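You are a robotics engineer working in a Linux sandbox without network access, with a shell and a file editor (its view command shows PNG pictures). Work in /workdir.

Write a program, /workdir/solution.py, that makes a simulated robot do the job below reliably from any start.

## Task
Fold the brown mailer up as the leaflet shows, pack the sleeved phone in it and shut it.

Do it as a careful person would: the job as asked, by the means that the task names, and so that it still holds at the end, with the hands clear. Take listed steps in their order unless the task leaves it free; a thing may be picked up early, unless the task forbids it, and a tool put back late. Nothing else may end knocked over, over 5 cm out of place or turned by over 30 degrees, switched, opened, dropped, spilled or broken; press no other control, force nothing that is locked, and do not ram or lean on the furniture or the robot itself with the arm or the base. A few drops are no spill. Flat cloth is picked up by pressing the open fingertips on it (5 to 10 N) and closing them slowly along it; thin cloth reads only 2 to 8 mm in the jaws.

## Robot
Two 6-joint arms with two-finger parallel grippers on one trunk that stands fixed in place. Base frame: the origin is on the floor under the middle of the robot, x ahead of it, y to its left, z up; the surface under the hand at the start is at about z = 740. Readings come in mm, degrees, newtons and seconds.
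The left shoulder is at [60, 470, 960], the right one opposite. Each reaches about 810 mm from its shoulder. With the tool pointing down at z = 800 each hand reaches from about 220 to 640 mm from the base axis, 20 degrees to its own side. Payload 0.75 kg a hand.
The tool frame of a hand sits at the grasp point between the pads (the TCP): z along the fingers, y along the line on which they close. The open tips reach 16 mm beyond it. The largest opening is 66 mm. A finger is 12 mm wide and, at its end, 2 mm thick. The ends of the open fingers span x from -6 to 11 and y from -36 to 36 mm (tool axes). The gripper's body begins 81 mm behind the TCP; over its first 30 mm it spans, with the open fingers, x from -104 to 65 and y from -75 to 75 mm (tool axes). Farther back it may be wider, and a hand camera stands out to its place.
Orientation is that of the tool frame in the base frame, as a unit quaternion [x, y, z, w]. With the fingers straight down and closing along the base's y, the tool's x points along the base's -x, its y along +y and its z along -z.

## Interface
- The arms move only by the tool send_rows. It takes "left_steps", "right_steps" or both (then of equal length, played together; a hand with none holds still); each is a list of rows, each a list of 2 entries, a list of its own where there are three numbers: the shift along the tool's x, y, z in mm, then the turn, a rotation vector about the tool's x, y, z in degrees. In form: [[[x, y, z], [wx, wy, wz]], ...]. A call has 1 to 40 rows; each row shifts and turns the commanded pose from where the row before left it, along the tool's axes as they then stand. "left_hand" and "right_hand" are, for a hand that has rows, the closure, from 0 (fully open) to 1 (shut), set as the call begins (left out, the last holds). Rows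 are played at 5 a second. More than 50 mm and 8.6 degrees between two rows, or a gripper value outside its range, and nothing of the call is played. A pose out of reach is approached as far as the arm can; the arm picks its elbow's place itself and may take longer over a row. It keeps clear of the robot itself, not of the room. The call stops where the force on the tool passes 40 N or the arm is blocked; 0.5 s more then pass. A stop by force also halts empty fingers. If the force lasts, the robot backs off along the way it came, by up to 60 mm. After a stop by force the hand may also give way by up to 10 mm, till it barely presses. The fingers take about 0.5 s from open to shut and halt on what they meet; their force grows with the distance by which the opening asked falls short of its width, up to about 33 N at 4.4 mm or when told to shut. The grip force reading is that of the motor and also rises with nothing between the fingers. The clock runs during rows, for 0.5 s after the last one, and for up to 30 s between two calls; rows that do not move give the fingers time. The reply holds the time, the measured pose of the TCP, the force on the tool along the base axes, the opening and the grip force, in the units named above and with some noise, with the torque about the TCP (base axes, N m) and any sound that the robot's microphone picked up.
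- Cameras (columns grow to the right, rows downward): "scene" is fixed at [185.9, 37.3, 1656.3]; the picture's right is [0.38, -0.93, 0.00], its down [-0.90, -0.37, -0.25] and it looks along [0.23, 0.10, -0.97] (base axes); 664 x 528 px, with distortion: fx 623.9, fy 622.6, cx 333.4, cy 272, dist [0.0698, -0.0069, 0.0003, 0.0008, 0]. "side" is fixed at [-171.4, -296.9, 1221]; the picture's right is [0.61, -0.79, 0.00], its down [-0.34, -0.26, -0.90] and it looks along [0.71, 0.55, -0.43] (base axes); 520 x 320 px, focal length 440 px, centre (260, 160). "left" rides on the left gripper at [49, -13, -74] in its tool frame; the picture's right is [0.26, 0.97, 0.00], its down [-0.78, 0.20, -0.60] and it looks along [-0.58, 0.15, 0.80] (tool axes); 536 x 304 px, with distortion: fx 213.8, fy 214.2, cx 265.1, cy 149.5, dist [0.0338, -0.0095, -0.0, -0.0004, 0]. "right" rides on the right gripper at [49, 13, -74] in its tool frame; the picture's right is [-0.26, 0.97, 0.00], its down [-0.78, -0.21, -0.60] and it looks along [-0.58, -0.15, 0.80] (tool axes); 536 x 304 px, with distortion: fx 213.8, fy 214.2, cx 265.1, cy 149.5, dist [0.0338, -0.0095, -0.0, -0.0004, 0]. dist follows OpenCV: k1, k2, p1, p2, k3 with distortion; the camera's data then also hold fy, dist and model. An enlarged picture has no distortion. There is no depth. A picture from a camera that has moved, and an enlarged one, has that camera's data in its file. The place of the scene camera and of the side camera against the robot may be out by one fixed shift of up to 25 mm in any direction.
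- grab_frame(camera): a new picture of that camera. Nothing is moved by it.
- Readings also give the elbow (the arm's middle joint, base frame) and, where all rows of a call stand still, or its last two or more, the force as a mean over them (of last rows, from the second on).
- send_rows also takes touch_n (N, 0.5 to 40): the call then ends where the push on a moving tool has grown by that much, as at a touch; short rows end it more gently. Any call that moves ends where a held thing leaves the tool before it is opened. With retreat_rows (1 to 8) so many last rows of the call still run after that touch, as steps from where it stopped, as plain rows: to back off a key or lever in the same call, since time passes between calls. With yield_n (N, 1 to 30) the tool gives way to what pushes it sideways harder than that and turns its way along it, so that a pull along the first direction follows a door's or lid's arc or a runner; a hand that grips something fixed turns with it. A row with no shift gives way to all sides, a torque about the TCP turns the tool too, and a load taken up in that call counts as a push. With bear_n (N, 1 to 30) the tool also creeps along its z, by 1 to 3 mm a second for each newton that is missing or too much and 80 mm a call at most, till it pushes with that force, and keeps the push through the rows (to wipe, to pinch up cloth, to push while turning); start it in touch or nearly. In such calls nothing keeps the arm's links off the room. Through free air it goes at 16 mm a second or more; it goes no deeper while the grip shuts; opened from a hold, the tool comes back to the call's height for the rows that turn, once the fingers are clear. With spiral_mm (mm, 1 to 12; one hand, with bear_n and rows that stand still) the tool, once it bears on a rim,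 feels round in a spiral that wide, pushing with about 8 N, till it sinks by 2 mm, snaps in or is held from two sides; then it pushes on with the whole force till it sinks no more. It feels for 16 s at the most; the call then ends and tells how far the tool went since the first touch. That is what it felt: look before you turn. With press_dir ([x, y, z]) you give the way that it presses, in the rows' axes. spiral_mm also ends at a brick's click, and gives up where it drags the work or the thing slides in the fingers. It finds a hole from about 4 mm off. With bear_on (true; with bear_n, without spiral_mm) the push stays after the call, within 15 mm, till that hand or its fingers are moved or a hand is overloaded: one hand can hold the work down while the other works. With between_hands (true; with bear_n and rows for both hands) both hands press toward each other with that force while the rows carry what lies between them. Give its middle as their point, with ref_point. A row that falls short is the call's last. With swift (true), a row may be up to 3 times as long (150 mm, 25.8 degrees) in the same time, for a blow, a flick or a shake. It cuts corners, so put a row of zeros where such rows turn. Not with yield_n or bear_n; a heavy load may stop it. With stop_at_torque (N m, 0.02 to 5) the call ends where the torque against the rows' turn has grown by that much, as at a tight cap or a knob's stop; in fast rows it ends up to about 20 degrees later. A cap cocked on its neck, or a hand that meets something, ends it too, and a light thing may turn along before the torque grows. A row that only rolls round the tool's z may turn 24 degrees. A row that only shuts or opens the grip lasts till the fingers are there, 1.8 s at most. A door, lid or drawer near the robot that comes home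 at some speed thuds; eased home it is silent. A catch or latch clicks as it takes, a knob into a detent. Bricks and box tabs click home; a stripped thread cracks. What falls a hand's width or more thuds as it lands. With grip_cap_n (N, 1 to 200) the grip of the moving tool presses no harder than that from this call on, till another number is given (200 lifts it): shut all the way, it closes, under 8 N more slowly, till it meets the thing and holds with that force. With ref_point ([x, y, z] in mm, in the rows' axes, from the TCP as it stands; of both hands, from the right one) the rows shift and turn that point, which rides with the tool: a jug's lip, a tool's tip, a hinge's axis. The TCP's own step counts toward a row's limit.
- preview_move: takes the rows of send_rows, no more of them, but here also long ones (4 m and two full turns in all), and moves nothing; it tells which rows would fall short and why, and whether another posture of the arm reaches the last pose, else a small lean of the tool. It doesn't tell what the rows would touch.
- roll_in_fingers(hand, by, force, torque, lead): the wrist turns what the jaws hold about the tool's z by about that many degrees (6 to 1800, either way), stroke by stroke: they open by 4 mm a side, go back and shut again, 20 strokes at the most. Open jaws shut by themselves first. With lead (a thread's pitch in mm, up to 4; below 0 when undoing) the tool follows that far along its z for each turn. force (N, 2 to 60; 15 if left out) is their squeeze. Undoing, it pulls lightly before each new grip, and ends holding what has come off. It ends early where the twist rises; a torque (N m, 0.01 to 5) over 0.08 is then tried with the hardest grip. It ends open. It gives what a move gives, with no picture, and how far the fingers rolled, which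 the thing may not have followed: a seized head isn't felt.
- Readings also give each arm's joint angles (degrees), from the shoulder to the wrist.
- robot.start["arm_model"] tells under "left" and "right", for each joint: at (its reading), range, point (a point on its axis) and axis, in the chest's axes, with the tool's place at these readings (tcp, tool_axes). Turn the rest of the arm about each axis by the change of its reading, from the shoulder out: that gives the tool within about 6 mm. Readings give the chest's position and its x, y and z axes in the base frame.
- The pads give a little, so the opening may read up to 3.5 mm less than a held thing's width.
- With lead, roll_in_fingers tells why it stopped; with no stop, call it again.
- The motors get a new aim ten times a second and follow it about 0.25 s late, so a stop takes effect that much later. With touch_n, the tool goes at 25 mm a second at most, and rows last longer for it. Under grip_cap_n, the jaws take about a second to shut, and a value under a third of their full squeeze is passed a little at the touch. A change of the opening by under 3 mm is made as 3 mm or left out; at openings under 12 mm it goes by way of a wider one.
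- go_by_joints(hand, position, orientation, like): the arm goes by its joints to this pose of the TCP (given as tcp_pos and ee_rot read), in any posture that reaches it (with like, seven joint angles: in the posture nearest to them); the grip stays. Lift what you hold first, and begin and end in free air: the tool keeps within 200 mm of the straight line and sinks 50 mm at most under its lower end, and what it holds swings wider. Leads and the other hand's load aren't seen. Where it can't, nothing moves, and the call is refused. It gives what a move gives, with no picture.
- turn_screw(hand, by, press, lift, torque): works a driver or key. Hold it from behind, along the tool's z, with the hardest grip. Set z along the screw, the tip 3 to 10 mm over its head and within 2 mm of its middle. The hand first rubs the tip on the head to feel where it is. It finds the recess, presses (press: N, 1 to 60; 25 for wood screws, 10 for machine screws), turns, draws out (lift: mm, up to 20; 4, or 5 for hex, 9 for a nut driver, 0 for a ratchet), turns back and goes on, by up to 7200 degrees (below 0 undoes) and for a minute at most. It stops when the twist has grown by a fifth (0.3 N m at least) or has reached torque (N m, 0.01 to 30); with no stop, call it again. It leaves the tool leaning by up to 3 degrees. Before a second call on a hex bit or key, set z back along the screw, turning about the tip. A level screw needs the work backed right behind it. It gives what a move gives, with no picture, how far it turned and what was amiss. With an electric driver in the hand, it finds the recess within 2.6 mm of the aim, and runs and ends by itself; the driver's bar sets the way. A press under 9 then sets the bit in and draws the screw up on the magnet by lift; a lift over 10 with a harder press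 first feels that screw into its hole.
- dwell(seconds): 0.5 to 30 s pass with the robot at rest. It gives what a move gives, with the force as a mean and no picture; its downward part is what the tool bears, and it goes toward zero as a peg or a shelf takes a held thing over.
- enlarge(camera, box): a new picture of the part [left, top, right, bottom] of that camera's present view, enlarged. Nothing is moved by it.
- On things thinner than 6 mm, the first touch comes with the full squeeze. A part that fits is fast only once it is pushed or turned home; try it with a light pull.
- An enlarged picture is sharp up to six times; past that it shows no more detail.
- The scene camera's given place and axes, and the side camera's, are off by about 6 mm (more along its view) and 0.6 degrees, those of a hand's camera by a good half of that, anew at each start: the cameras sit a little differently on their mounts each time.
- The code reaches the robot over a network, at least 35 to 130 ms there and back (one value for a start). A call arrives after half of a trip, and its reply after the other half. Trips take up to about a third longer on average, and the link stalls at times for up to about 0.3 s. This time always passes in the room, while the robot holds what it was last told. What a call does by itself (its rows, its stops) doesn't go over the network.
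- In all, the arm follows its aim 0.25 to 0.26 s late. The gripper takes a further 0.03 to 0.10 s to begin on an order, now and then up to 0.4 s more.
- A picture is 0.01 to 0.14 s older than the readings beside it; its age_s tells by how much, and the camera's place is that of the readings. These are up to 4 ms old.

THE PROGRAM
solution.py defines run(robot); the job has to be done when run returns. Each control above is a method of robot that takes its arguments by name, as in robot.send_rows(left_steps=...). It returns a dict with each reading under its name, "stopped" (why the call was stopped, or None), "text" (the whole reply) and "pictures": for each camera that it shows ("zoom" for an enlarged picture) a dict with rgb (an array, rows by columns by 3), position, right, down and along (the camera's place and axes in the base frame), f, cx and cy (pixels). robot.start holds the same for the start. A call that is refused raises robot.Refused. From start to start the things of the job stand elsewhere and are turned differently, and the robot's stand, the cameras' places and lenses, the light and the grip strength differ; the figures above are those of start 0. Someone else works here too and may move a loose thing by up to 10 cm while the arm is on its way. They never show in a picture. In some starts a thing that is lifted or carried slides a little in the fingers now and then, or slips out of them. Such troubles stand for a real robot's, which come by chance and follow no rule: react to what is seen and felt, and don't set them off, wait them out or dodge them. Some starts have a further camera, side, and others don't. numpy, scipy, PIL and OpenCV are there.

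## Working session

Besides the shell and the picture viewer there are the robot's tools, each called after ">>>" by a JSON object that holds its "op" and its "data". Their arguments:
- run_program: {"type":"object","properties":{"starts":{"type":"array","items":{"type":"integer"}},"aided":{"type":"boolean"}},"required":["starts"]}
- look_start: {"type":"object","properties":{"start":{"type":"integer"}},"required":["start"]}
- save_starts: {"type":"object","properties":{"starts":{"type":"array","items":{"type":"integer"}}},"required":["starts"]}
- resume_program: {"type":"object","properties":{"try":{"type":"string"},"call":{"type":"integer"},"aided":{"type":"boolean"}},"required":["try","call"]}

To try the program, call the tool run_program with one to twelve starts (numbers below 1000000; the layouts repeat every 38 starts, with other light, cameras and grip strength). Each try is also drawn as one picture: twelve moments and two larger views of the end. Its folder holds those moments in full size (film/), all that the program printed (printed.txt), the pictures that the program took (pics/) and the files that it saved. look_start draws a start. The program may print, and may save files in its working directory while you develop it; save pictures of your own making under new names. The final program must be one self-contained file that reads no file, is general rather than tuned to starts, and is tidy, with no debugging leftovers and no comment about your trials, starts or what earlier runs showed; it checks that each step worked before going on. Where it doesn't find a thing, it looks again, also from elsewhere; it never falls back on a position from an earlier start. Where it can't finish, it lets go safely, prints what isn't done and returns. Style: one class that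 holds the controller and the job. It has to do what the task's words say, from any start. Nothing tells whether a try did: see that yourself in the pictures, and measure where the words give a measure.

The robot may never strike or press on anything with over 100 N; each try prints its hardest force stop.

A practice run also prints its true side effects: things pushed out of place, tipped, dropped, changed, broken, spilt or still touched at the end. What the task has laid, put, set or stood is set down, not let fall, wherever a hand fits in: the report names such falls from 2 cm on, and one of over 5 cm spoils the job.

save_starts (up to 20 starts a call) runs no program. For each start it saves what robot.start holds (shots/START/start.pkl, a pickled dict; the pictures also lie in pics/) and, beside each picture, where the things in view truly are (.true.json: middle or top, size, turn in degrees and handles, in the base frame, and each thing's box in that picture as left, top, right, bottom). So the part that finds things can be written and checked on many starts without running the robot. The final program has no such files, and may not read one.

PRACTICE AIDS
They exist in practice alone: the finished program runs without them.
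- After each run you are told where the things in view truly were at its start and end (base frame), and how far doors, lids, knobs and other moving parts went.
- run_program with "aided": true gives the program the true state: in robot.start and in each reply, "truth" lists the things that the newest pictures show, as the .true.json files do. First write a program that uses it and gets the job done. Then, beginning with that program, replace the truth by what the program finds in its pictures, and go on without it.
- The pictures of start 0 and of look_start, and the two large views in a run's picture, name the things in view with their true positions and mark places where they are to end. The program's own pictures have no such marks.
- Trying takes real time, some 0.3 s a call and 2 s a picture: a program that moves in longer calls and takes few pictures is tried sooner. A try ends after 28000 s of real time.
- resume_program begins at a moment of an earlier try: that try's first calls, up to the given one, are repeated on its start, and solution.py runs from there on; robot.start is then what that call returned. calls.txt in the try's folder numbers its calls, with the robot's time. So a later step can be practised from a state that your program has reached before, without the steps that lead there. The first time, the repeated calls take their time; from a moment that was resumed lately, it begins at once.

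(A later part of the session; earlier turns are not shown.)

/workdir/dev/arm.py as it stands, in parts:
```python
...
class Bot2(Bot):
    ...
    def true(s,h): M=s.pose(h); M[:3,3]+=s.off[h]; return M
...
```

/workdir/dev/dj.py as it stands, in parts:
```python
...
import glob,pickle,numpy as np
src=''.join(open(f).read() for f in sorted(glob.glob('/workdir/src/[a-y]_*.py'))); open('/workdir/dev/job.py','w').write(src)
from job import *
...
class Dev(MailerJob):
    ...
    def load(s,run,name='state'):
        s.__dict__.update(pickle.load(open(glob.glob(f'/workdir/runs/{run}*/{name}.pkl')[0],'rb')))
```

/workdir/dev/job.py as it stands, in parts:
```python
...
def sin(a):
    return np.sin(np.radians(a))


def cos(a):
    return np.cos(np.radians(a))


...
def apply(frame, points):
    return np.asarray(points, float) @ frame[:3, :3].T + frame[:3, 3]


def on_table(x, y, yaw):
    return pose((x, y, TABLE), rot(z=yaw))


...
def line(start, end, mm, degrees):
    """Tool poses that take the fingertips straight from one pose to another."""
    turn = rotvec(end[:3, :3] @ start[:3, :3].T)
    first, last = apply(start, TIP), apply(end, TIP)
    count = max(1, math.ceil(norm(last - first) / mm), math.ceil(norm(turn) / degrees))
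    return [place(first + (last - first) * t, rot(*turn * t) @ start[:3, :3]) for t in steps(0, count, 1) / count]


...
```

View /workdir/view/all0.png

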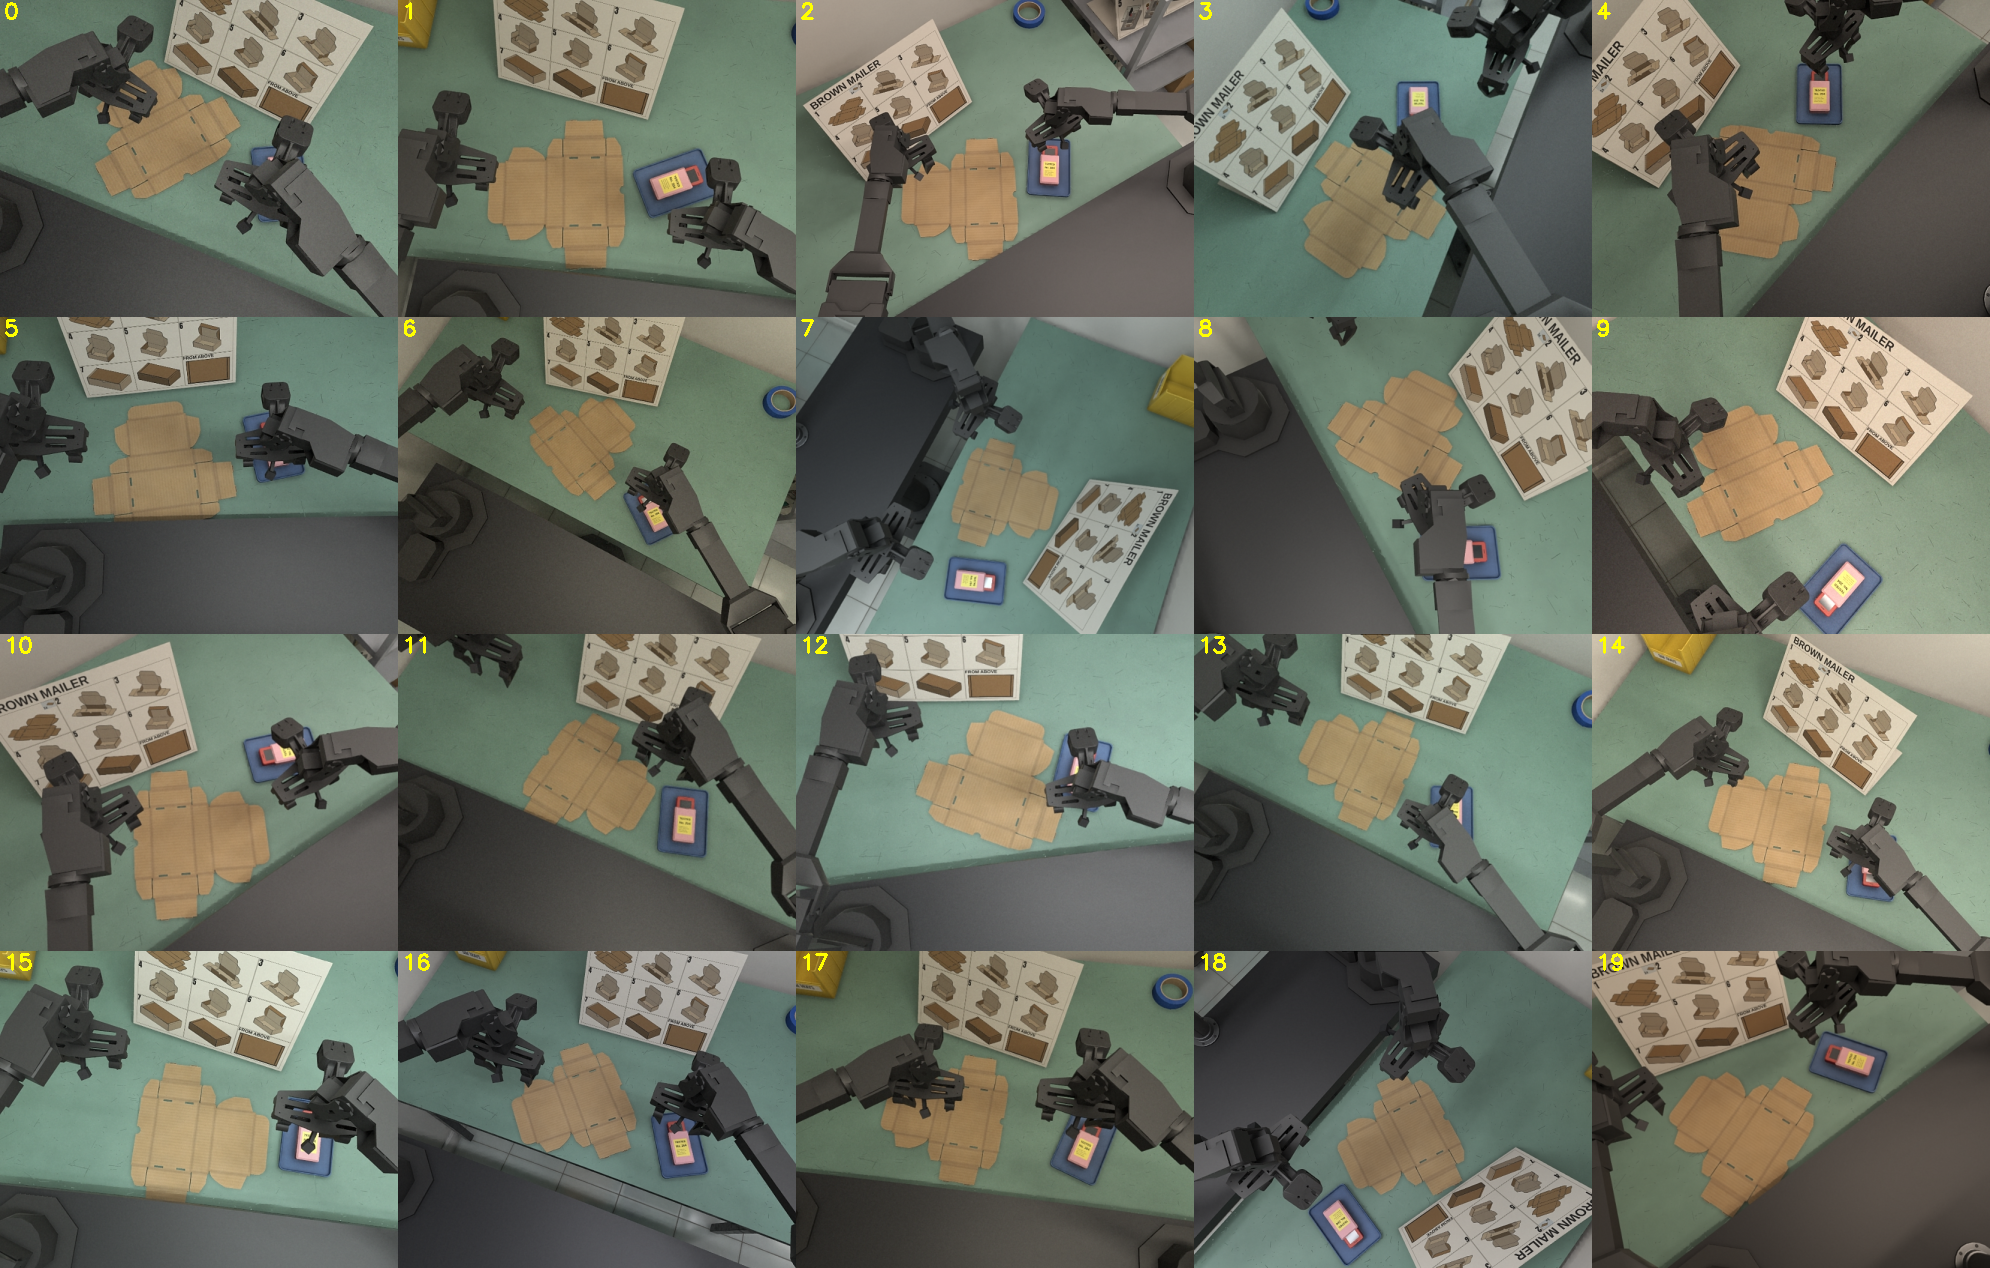

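View /workdir/view/all1.png

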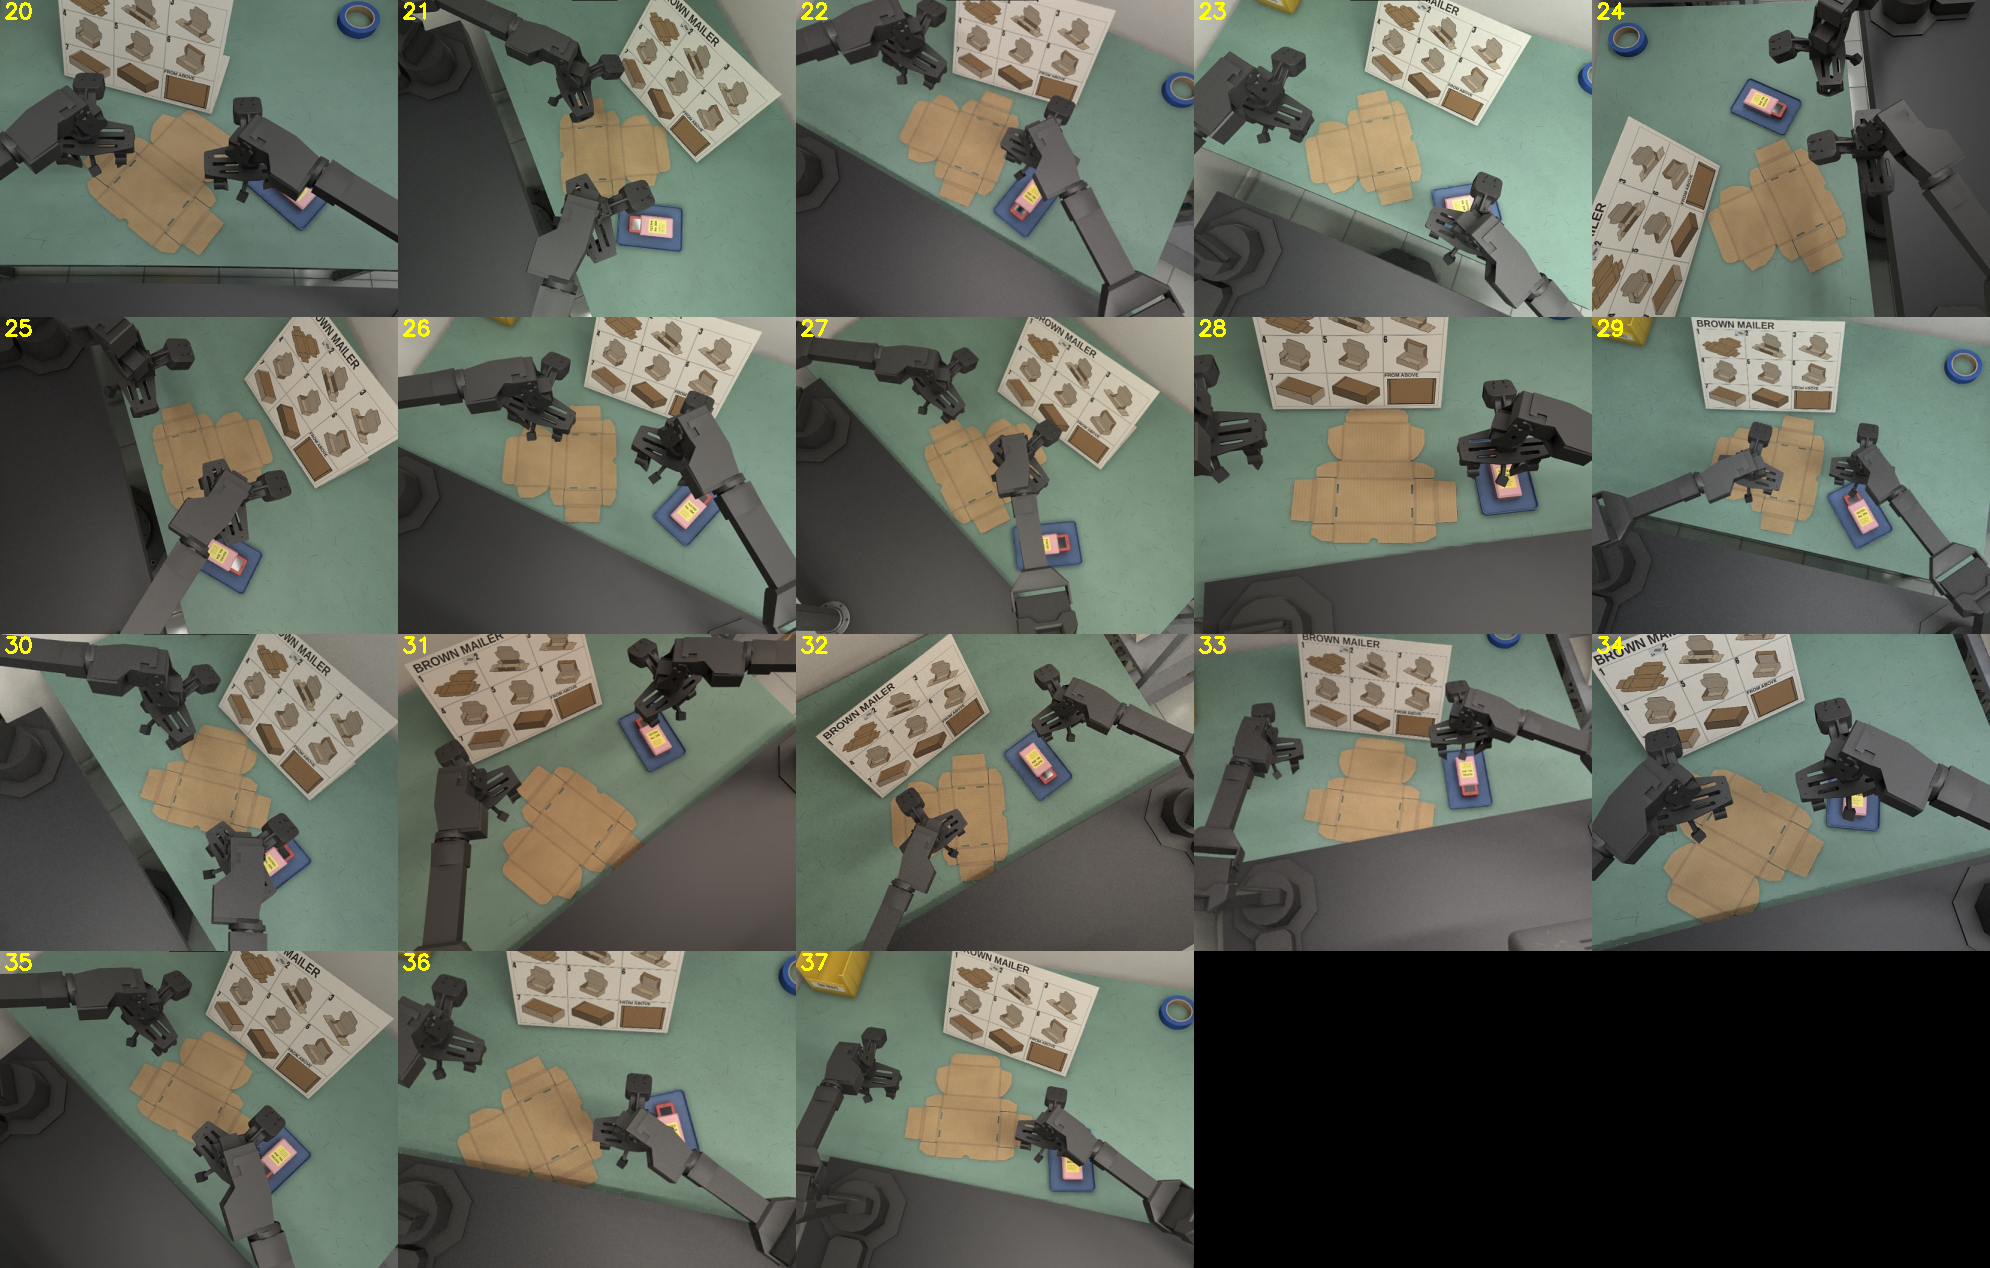

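```bash
cd /workdir; cat dev/t_lay.py; python3 - <<'E'
import json,glob,collections
names=collections.Counter()
for i in range(38):
    T={}
    for f in glob.glob(f'shots/{i}/pics/*.true.json'):
        for t in json.load(open(f))['things']: T[t['name']]=t
    o=[]
    for n,t in T.items():
        if n.startswith('brown mailer '): continue
        names[n]+=1
        if 'centre' in t and n!='sleeved phone': o.append(f"{n.split()[-1]} {int(t['centre'][0])},{int(t['centre'][1])},{int(t.get('yaw',0))}")
    p=T.get('sleeved phone'); tr=T.get('blue parts tray')
    print(i,' | '.join(sorted(o)), (p['centre'][0]-tr['centre'][0],p['centre'][1]-tr['centre'][1],p['yaw']-tr['yaw']) if p and tr else '')
print(names)
E
```

```text
from core import *
import json
ims=[]
for i in range(38):
    s=pickle.load(open(f'/workdir/shots/{i}/start.pkl','rb')); pic=s['pictures']['scene']
    im=ortho(pic,T([0,0,740],Rz(-90)),(-520,520),(100,760),res=3.3)[...,::-1].copy()
    px=lambda x,y:(int((520-y)/3.3),int((760-x)/3.3))
    cv2.line(im,px(100,0),px(760,0),(0,0,255)); cv2.line(im,px(350,520),px(350,-520),(0,0,255))
    cv2.putText(im,str(i),(3,15),0,.6,(0,255,255),2); ims.append(im)
cv2.imwrite('/workdir/v.png',tile(ims,6))
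0 mailer 398,208,-38 | tray 410,-91,116 (0.0, 0.0, 0.0)
1 mailer 375,265,7 | tray 420,38,-155 (0.0, 0.0, 0.0)
2 mailer 366,69,-28 | tray 344,-152,-124 (0.0, 0.0, 0.0)
3 mailer 461,198,-8 | tray 462,-77,25 (0.0, 0.0, 0.0)
4 mailer 408,108,33 | tray 437,-149,-139 (0.0, 0.0, 0.0)
5 mailer 273,240,-84 | tray 383,-57,-80 (0.0, 0.0, 0.0)
6 mailer 427,267,-113 | tray 364,-76,-37 (0.0, 0.0, 0.0)
7 mailer 423,119,-81 
8 mailer 362,251,-60 | tray 363,-79,-118 (0.0, 0.0, 0.0)
9 mailer 490,187,-11 | tray 485,-127,99 (0.0, 0.0, 0.0)
10 mailer 381,214,151 | tray 416,-163,-21 (0.0, 0.0, 0.0)
11 mailer 364,196,172 | tray 343,-150,-74 (0.0, 0.0, 0.0)
12 mailer 338,155,-116 | tray 385,-94,-112 (0.0, 0.0, 0.0)
13 mailer 407,204,3 | tray 377,-68,115 (0.0, 0.0, 0.0)
14 mailer 387,201,13 | tray 362,-58,106 (0.0, 0.0, 0.0)
15 mailer 343,193,180 | tray 375,-148,-93 (0.0, 0.0, 0.0)
16 mailer 486,93,40 | tray 433,-189,-63 (-1.0, 0.0, 0.0)
17 mailer 391,66,-2 
18 mailer 442,180,156 | tray 446,-162,-102 (0.0, 0.0, 0.0)
19 mailer 296,212,-69 | tray 333,-117,-58 (0.0, 0.0, 0.0)
20 mailer 401,108,-128 | tray 417,-228,-43 (0.0, 0.0, 0.0)
21 mailer 402,65,-109 
22 mailer 396,115,8 | tray 322,-104,81 (0.0, 0.0, 0.0)
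23 mailer 498,254,36 | tray 413,-52,-148 (0.0, 0.0, 0.0)
24 mailer 408,93,-67 | tray 487,-209,61 (0.0, 0.0, 0.0)
25 mailer 374,25,-91 | tray 375,-280,-137 (0.0, 0.0, 0.0)
26 mailer 388,97,25 
27 mailer 321,95,-106 | tray 340,-228,-127 (0.0, 0.0, 0.0)
28 mailer 325,264,-98 | tray 348,-41,-91 (0.0, 0.0, 0.0)
29 mailer 450,69,2 | tray 374,-171,-50 (0.0, 0.0, 0.0)
30 mailer 432,129,-49 | tray 473,-127,-89 (0.0, 0.0, 0.0)
31 mailer 351,90,14 | tray 411,-227,-100 (0.0, 0.0, 0.0)
32 mailer 352,42,-25 | tray 390,-207,97 (0.0, 0.0, 0.0)
33 mailer 281,197,-108 | tray 332,-110,85 (0.0, 0.0, 0.0)
34 mailer 385,18,48 
35 mailer 371,166,-74 
36 mailer 328,244,37 | tray 376,-67,-67 (0.0, 0.0, 0.0)
37 mailer 362,266,-83 | tray 325,-47,-78 (0.0, 0.0, 0.0)
Counter({'brown mailer': 38, 'sleeved phone': 38, 'blue parts tray': 32})
```

```bash
cd /workdir; grep -n -A14 "^def project\|^def ortho\|^def look_pose\|^def tile" dev/lib.py dev/core.py dev/arm.py dev/model.py | cut -c1-220 | head -70; ls runs/015*/pics | head -40; cat runs/015*/printed.txt | cut -c1-260; ls runs/044*/pics | tail -4; cat $(ls runs/044*/pics/*zoom*.json | tail -1)
```

```text
dev/lib.py:37:def project(pic,P):
dev/lib.py-38-    P=np.atleast_2d(P)-pic['position']
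dev/lib.py-39-    z=P@pic['along']; x=P@pic['right']/z; y=P@pic['down']/z
dev/lib.py-40-    if 'dist' in pic:
dev/lib.py-41-        k1,k2,p1,p2,k3=pic['dist']; r2=x*x+y*y; k=1+r2*(k1+r2*(k2+r2*k3))
dev/lib.py-42-        x,y=x*k+2*p1*x*y+p2*(r2+2*x*x),y*k+p1*(r2+2*y*y)+2*p2*x*y
dev/lib.py-43-    return np.stack([pic['cx']+pic['f']*x,pic['cy']+pic.get('fy',pic['f'])*y],-1)
dev/lib.py:44:def ortho(pic,M,xr,yr,res=1.,z=0):
dev/lib.py-45-    xs=np.arange(xr[0],xr[1],res); ys=np.arange(yr[1],yr[0],-res)
dev/lib.py-46-    X,Y=np.meshgrid(xs,ys); P=np.stack([X,Y,X*0+z],-1).reshape(-1,3)@M[:3,:3].T+M[:3,3]
dev/lib.py-47-    uv=project(pic,P).reshape(*X.shape,2).astype(np.float32)-.5
dev/lib.py-48-    return cv2.remap(pic['rgb'],uv[...,0],uv[...,1],cv2.INTER_LINEAR)
dev/lib.py-49-class Bot:
dev/lib.py-50-    def __init__(s,robot):
dev/lib.py-51-        s.robot=robot; s.r=robot.start; s.cmd={h:meas(s.r,h) for h in SIDES}; s.log=[]; s.grip={h:0 for h in SIDES}; s.truth={}
dev/lib.py-52-        s.note(robot.start)
dev/lib.py-53-    def note(s,r):
dev/lib.py-54-        for t in r.get('truth',[]): s.truth[t['name']]=t
dev/lib.py-55-    def pose(s,h): return meas(s.r,h)
dev/lib.py-56-    def joints(s,h,M):
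dev/lib.py-57-        s.r=s.robot.go_by_joints(hand=h,position=M[:3,3].tolist(),orientation=Rot.from_matrix(M[:3,:3]).as_quat().tolist()); s.cmd[h]=M.copy(); s.rec()
dev/lib.py-58-    def rec(s,**k): s.log.append(dict(cmd={h:s.cmd[h].copy() for h in SIDES},r={a:b for a,b in s.r.items() if a not in('pictures','text')},**k))
--
dev/core.py:19:def look_pose(h,target,az,el,roll,dist):
dev/core.py-20-    R=tool(az,el,roll); X=XC[h]
dev/core.py-21-    return T(np.array(target)-dist*R@X[:3,2]-R@X[:3,3],R)
dev/core.py-22-NAMES={'front wall':'front','back wall':'back','lid':'lid','tuck flap':'tuck'}
dev/core.py-23-for a,b in (('left ','L'),('right ','R')):
dev/core.py-24-    NAMES.update({a+k:v+b for k,v in {'outer wall':'outer','wall top':'top','inner wall':'inner','front ear':'fear','back ear':'bear','lid wing':'wing'}.items()})
dev/core.py-25-def lerp(A,B,mm=20,deg=6,n=1):
dev/core.py-26-    w=vr(B[:3,:3]@A[:3,:3].T); a=app(A,TIP); d=app(B,TIP)-a
dev/core.py-27-    n=max(n,math.ceil(np.linalg.norm(d)/mm),math.ceil(np.linalg.norm(w)/deg))
dev/core.py-28-    return [at(a+d*k/n,rv(w*k/n)@A[:3,:3]) for k in range(1,n+1)]
dev/core.py-29-class Core:
dev/core.py-30-    def __init__(s,robot):
dev/core.py-31-        s.robot=robot; s.r=robot.start; s.cmd={h:meas(s.r,h) for h in SIDES}; s.truth={}; s.note(s.r)
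dev/core.py-32-        s.dq={h:np.zeros(6) for h in SIDES}; s.X=dict(XC); s.views=[]
dev/core.py-33-        s.q={h:s.qm(h) for h in SIDES}; s.dir={h:np.zeros(6) for h in SIDES}; s.force={h:np.zeros(3) for h in SIDES}
--
dev/model.py:34:def tile(ims,n):
dev/model.py-35-    h=max(i.shape[0] for i in ims); w=max(i.shape[1] for i in ims)
dev/model.py-36-    ims=[cv2.copyMakeBorder(i,0,h-i.shape[0],0,w-i.shape[1],0) for i in ims]
dev/model.py-37-    while len(ims)%n: ims.append(ims[0]*0)
dev/model.py-38-    return np.vstack([np.hstack(ims[i:i+n]) for i in range(0,len(ims),n)])
000_left.json
000_left.png
000_right.json
000_right.png
000_scene.json
000_scene.png
000_side.json
000_side.png
005_left.json
005_left.png
007_left.json
007_left.png
010_left.json
010_left.png
012_left.json
012_left.png
015_left.json
015_left.png
017_left.json
017_left.png
020_left.json
020_left.png
024_right.json
024_right.png
026_right.json
026_right.png
029_right.json
029_right.png
031_right.json
031_right.png
034_right.json
034_right.png
036_right.json
036_right.png
039_right.json
039_right.png
(196, np.float64(0.12)) [-2.2  1.1 -1.8] [0.0, 0.05, 0.32, 0.26, 0.03, 0.1] [ 1.  1. -1. -1.  1.  1.]
(150, np.float64(0.1)) [-0.1  1.  -3.6] [-0.06, 0.4, -0.0, 0.03, -0.04, -0.15] [ 1.  1. -1. -1. -1.  1.]
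(169, np.float64(0.16)) [-0.3  1.3 -3.9] [-0.06, 0.43, 0.11, 0.0, -0.26, 0.19] [ 1. -1.  1. -1. -1. -1.]
(187, np.float64(0.11)) [-0.7  1.6 -5. ] [-0.19, 0.67, -0.04, 1.03, 0.06, -1.0] [-1. -1.  1.  1. -1. -1.]
(234, np.float64(0.15)) [-0.4  1.3 -1.7] [-0.04, 0.12, 0.18, -0.09, -0.23, 0.26] [-1.  1. -1.  1.  1. -1.]
(236, np.float64(0.14)) [-2.4  2.1 -2.2] [-0.16, 0.05, 0.45, 0.23, 0.04, -0.5] [-1.  1. -1. -1.  1. -1.]
(220, np.float64(0.13)) [-1.1  2.6 -5.6] [-0.18, 0.53, 0.18, 0.16, -0.01, -0.35] [ 1. -1. -1. -1. -1.  1.]
(213, np.float64(0.2)) [ 1.  -1.5 -2.5] [-0.19, 0.29, -0.03, 0.03, -0.01, -0.34] [ 1.  1. -1. -1.  1.  1.]
(179, np.float64(0.11)) [-1.3 -1.1 -3.7] [0.03, 0.52, -0.27, 0.1, 0.47, -0.09] [ 1.  1. -1. -1.  1.  1.]
(197, np.float64(0.16)) [-0.3 -0.9 -6.4] [0.0, 0.88, -0.29, -0.0, 0.01, -0.02] [ 1. -1.  1. -1. -1. -1.]
(205, np.float64(0.09)) [-1.1 -2.7 -5. ] [0.0, 0.49, 0.08, -0.59, 0.21, 0.54] [-1. -1.  1.  1. -1. -1.]
(242, np.float64(0.13)) [ 0.  -0.2 -2.1] [0.1, 0.31, -0.11, -0.33, -0.17, 0.31] [-1.  1.  1.  1.  1. -1.]
(294, np.float64(0.15)) [-0.5 -2.  -3.4] [-0.18, 0.38, 0.02, -0.02, 0.13, -0.44] [-1.  1. -1. -1.  1. -1.]
(242, np.float64(0.13)) [-0.6 -2.5 -5.6] [-0.06, 0.52, 0.14, -0.32, -0.04, 0.38] [ 1. -1. -1. -1. -1.  1.]
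cal 0.58 [0.43, 0.93, -1.08, -3.37, 2.0, 0.76, -1.17, -0.91, 1.68, 0.28, 0.18, 0.13, -0.57, -0.51, 0.16, 2.87, -0.15, 0.8, 1.1, 1.15, -0.24, 0.18, 0.1, 0.08, -0.9, -0.57, -0.12]
[373.4  25.9 740. ] [ -0.   -0.  -91.1]
dump state at 62.2
501_scene.json
501_scene.png
503_zoom.json
503_zoom.png
{"position": [312.0, -306.6, 1686.0], "right": [0.9561, -0.293, 0.0], "down": [-0.2818, -0.9195, -0.2739], "along": [0.0803, 0.2619, -0.9617], "f": 1413.3, "cx": 276.1, "cy": 319.0, "age_s": 0.104}
```

```bash
cd /workdir; cat > dev/t_col.py <<'E'
import pickle,json,numpy as np,cv2,sys
sys.path.insert(0,'/workdir/dev')
from dj import *
def proj(p,P):
    C=np.c_[p['right'],p['down'],p['along']]; d=(np.atleast_2d(P)-p['position'])@C; x=d[:,:2]/d[:,2:]
    k=p.get('dist',np.zeros(5)); r=(x**2).sum(1,keepdims=True); return x*(1+k[0]*r+k[1]*r*r)*p['f']+[p['cx'],p['cy']]
can=np.full((800,1200,3),255,np.uint8)
pos=[]
for i in range(38):
    s=pickle.load(open(f'shots/{i}/start.pkl','rb')); pos.append(s['pictures']['scene']['position'])
    for k,c in enumerate(('scene','left')):
        im=cv2.GaussianBlur(s['pictures'][c]['rgb'],(0,0),1)[::6,::6].reshape(-1,3); f=im.astype(float)+4; m=f.sum(1)>120
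        u=np.log(f[:,0]/f[:,1]); v=np.log(f[:,2]/f[:,1])
        X=np.clip(300+u*350,0,599).astype(int)+600*k; Y=np.clip(400-v*350,0,799).astype(int); can[Y[m],X[m]]=im[m][:,::-1]
for k in (0,1):
  for t in np.arange(-.8,.81,.2):
    cv2.line(can,(int(300+t*350)+600*k,0),(int(300+t*350)+600*k,12),0); cv2.putText(can,f'{t:.1f}',(int(290+t*350)+600*k,24),0,.4,0); cv2.putText(can,f'{t:.1f}',(600*k,int(404-t*350)),0,.4,0)
cv2.imwrite('view/col.png',can); pos=np.array(pos); print(pos.min(0),pos.max(0))
E
python3 dev/t_col.py
```

```text
[ -94.9 -311.  1616. ] [ 513.8  418.8 2031. ]
```

View /workdir/view/col.png

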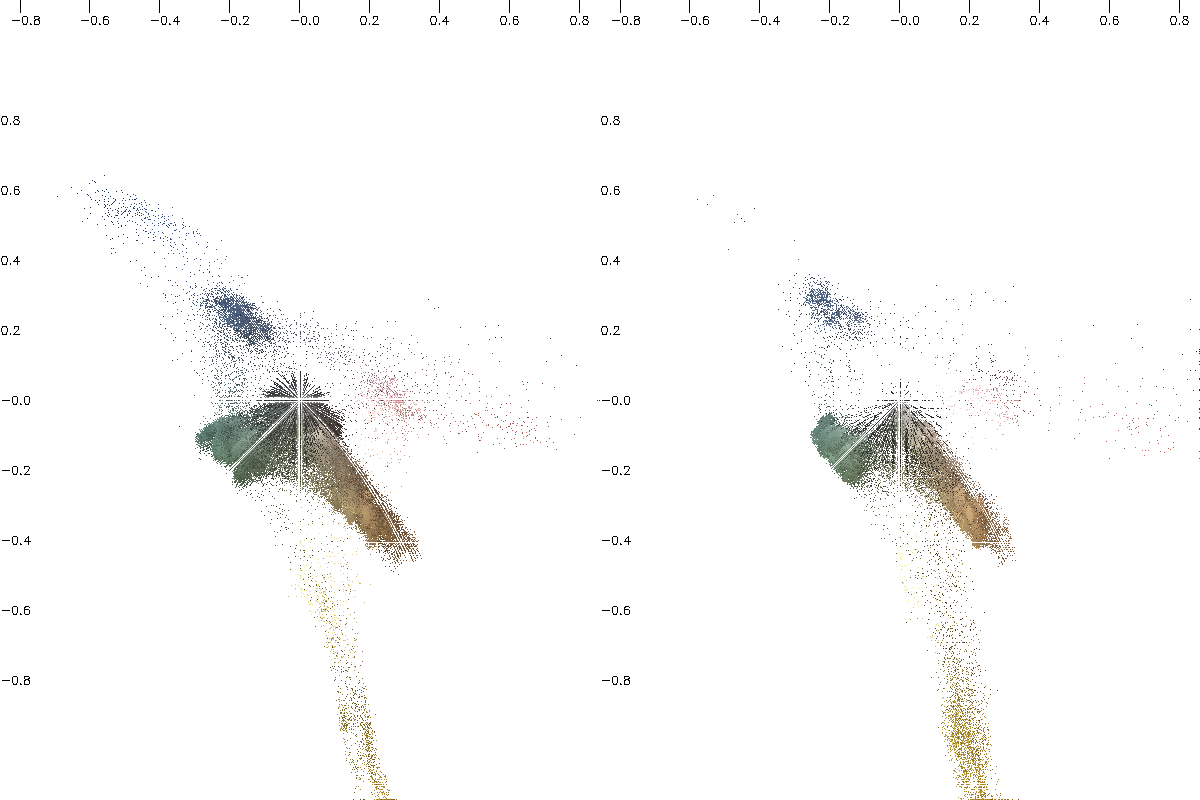

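```bash
cd /workdir; python3 - <<'E'
import json,glob,cv2,numpy as np
print({tuple(t['foot_top_z']) for i in range(38) for t in json.load(open(f'shots/{i}/pics/000_scene.true.json'))['things'] if t['name'] in('brown mailer','sleeved phone')})
a=cv2.imread('shots/32/pics/000_scene.png'); b=cv2.imread('shots/14/pics/000_scene.png')
cv2.imwrite('view/v.png',np.hstack([a,b]))
E
```

```text
{(740.0, 743.0), (744.0, 768.0)}
```

View /workdir/view/v.png

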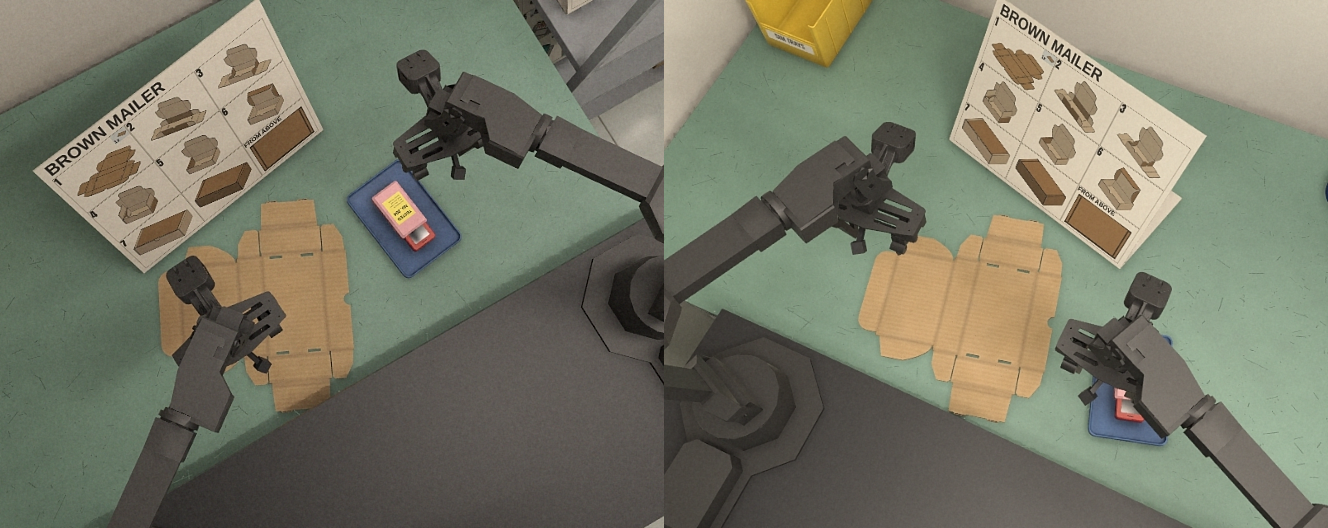

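```bash
cd /workdir; python3 - <<'E'
import sys; sys.path.insert(0,'dev')
from dj import *
for i,c in ((32,[(144,273),(325,133),(257,-2),(33,170)]),(14,[(949-664,131),(1121-664,268),(1207-664,135),(997-664,-2)])):
    p=pickle.load(open(f'shots/{i}/start.pkl','rb'))['pictures']['scene']; C=np.c_[p['right'],p['down'],p['along']]
    def proj(P):
        d=(P-p['position'])@C; x=d[:,:2]/d[:,2:]; k=p['dist']; r=(x**2).sum(1,keepdims=True); return x*(1+k[0]*r+k[1]*r*r)*p['f']+[p['cx'],p['cy']]
    def f(x):
        P=apply(on_table(*x[:3]),[(0,x[3]/2,0),(0,-x[3]/2,0),(x[4]*sin(x[5]),-x[3]/2,x[4]*cos(x[5])),(x[4]*sin(x[5]),x[3]/2,x[4]*cos(x[5]))]); return (proj(P)-c).ravel()
    o=least_squares(f,[550,0,0,400,300,30]); print(o.x,o.fun)
E
```

```text
[572.8  37.2   9.8 421.2 303.2  30.8] [ 0.7  0.7 -0.6 -0.8  0.5  0.7 -0.6 -0.6]
[615.9 222.1 -16.7 435.6 290.4  32.1] [-1.5  2.5  0.8 -2.8 -0.5  2.4  1.1 -2.1]
```

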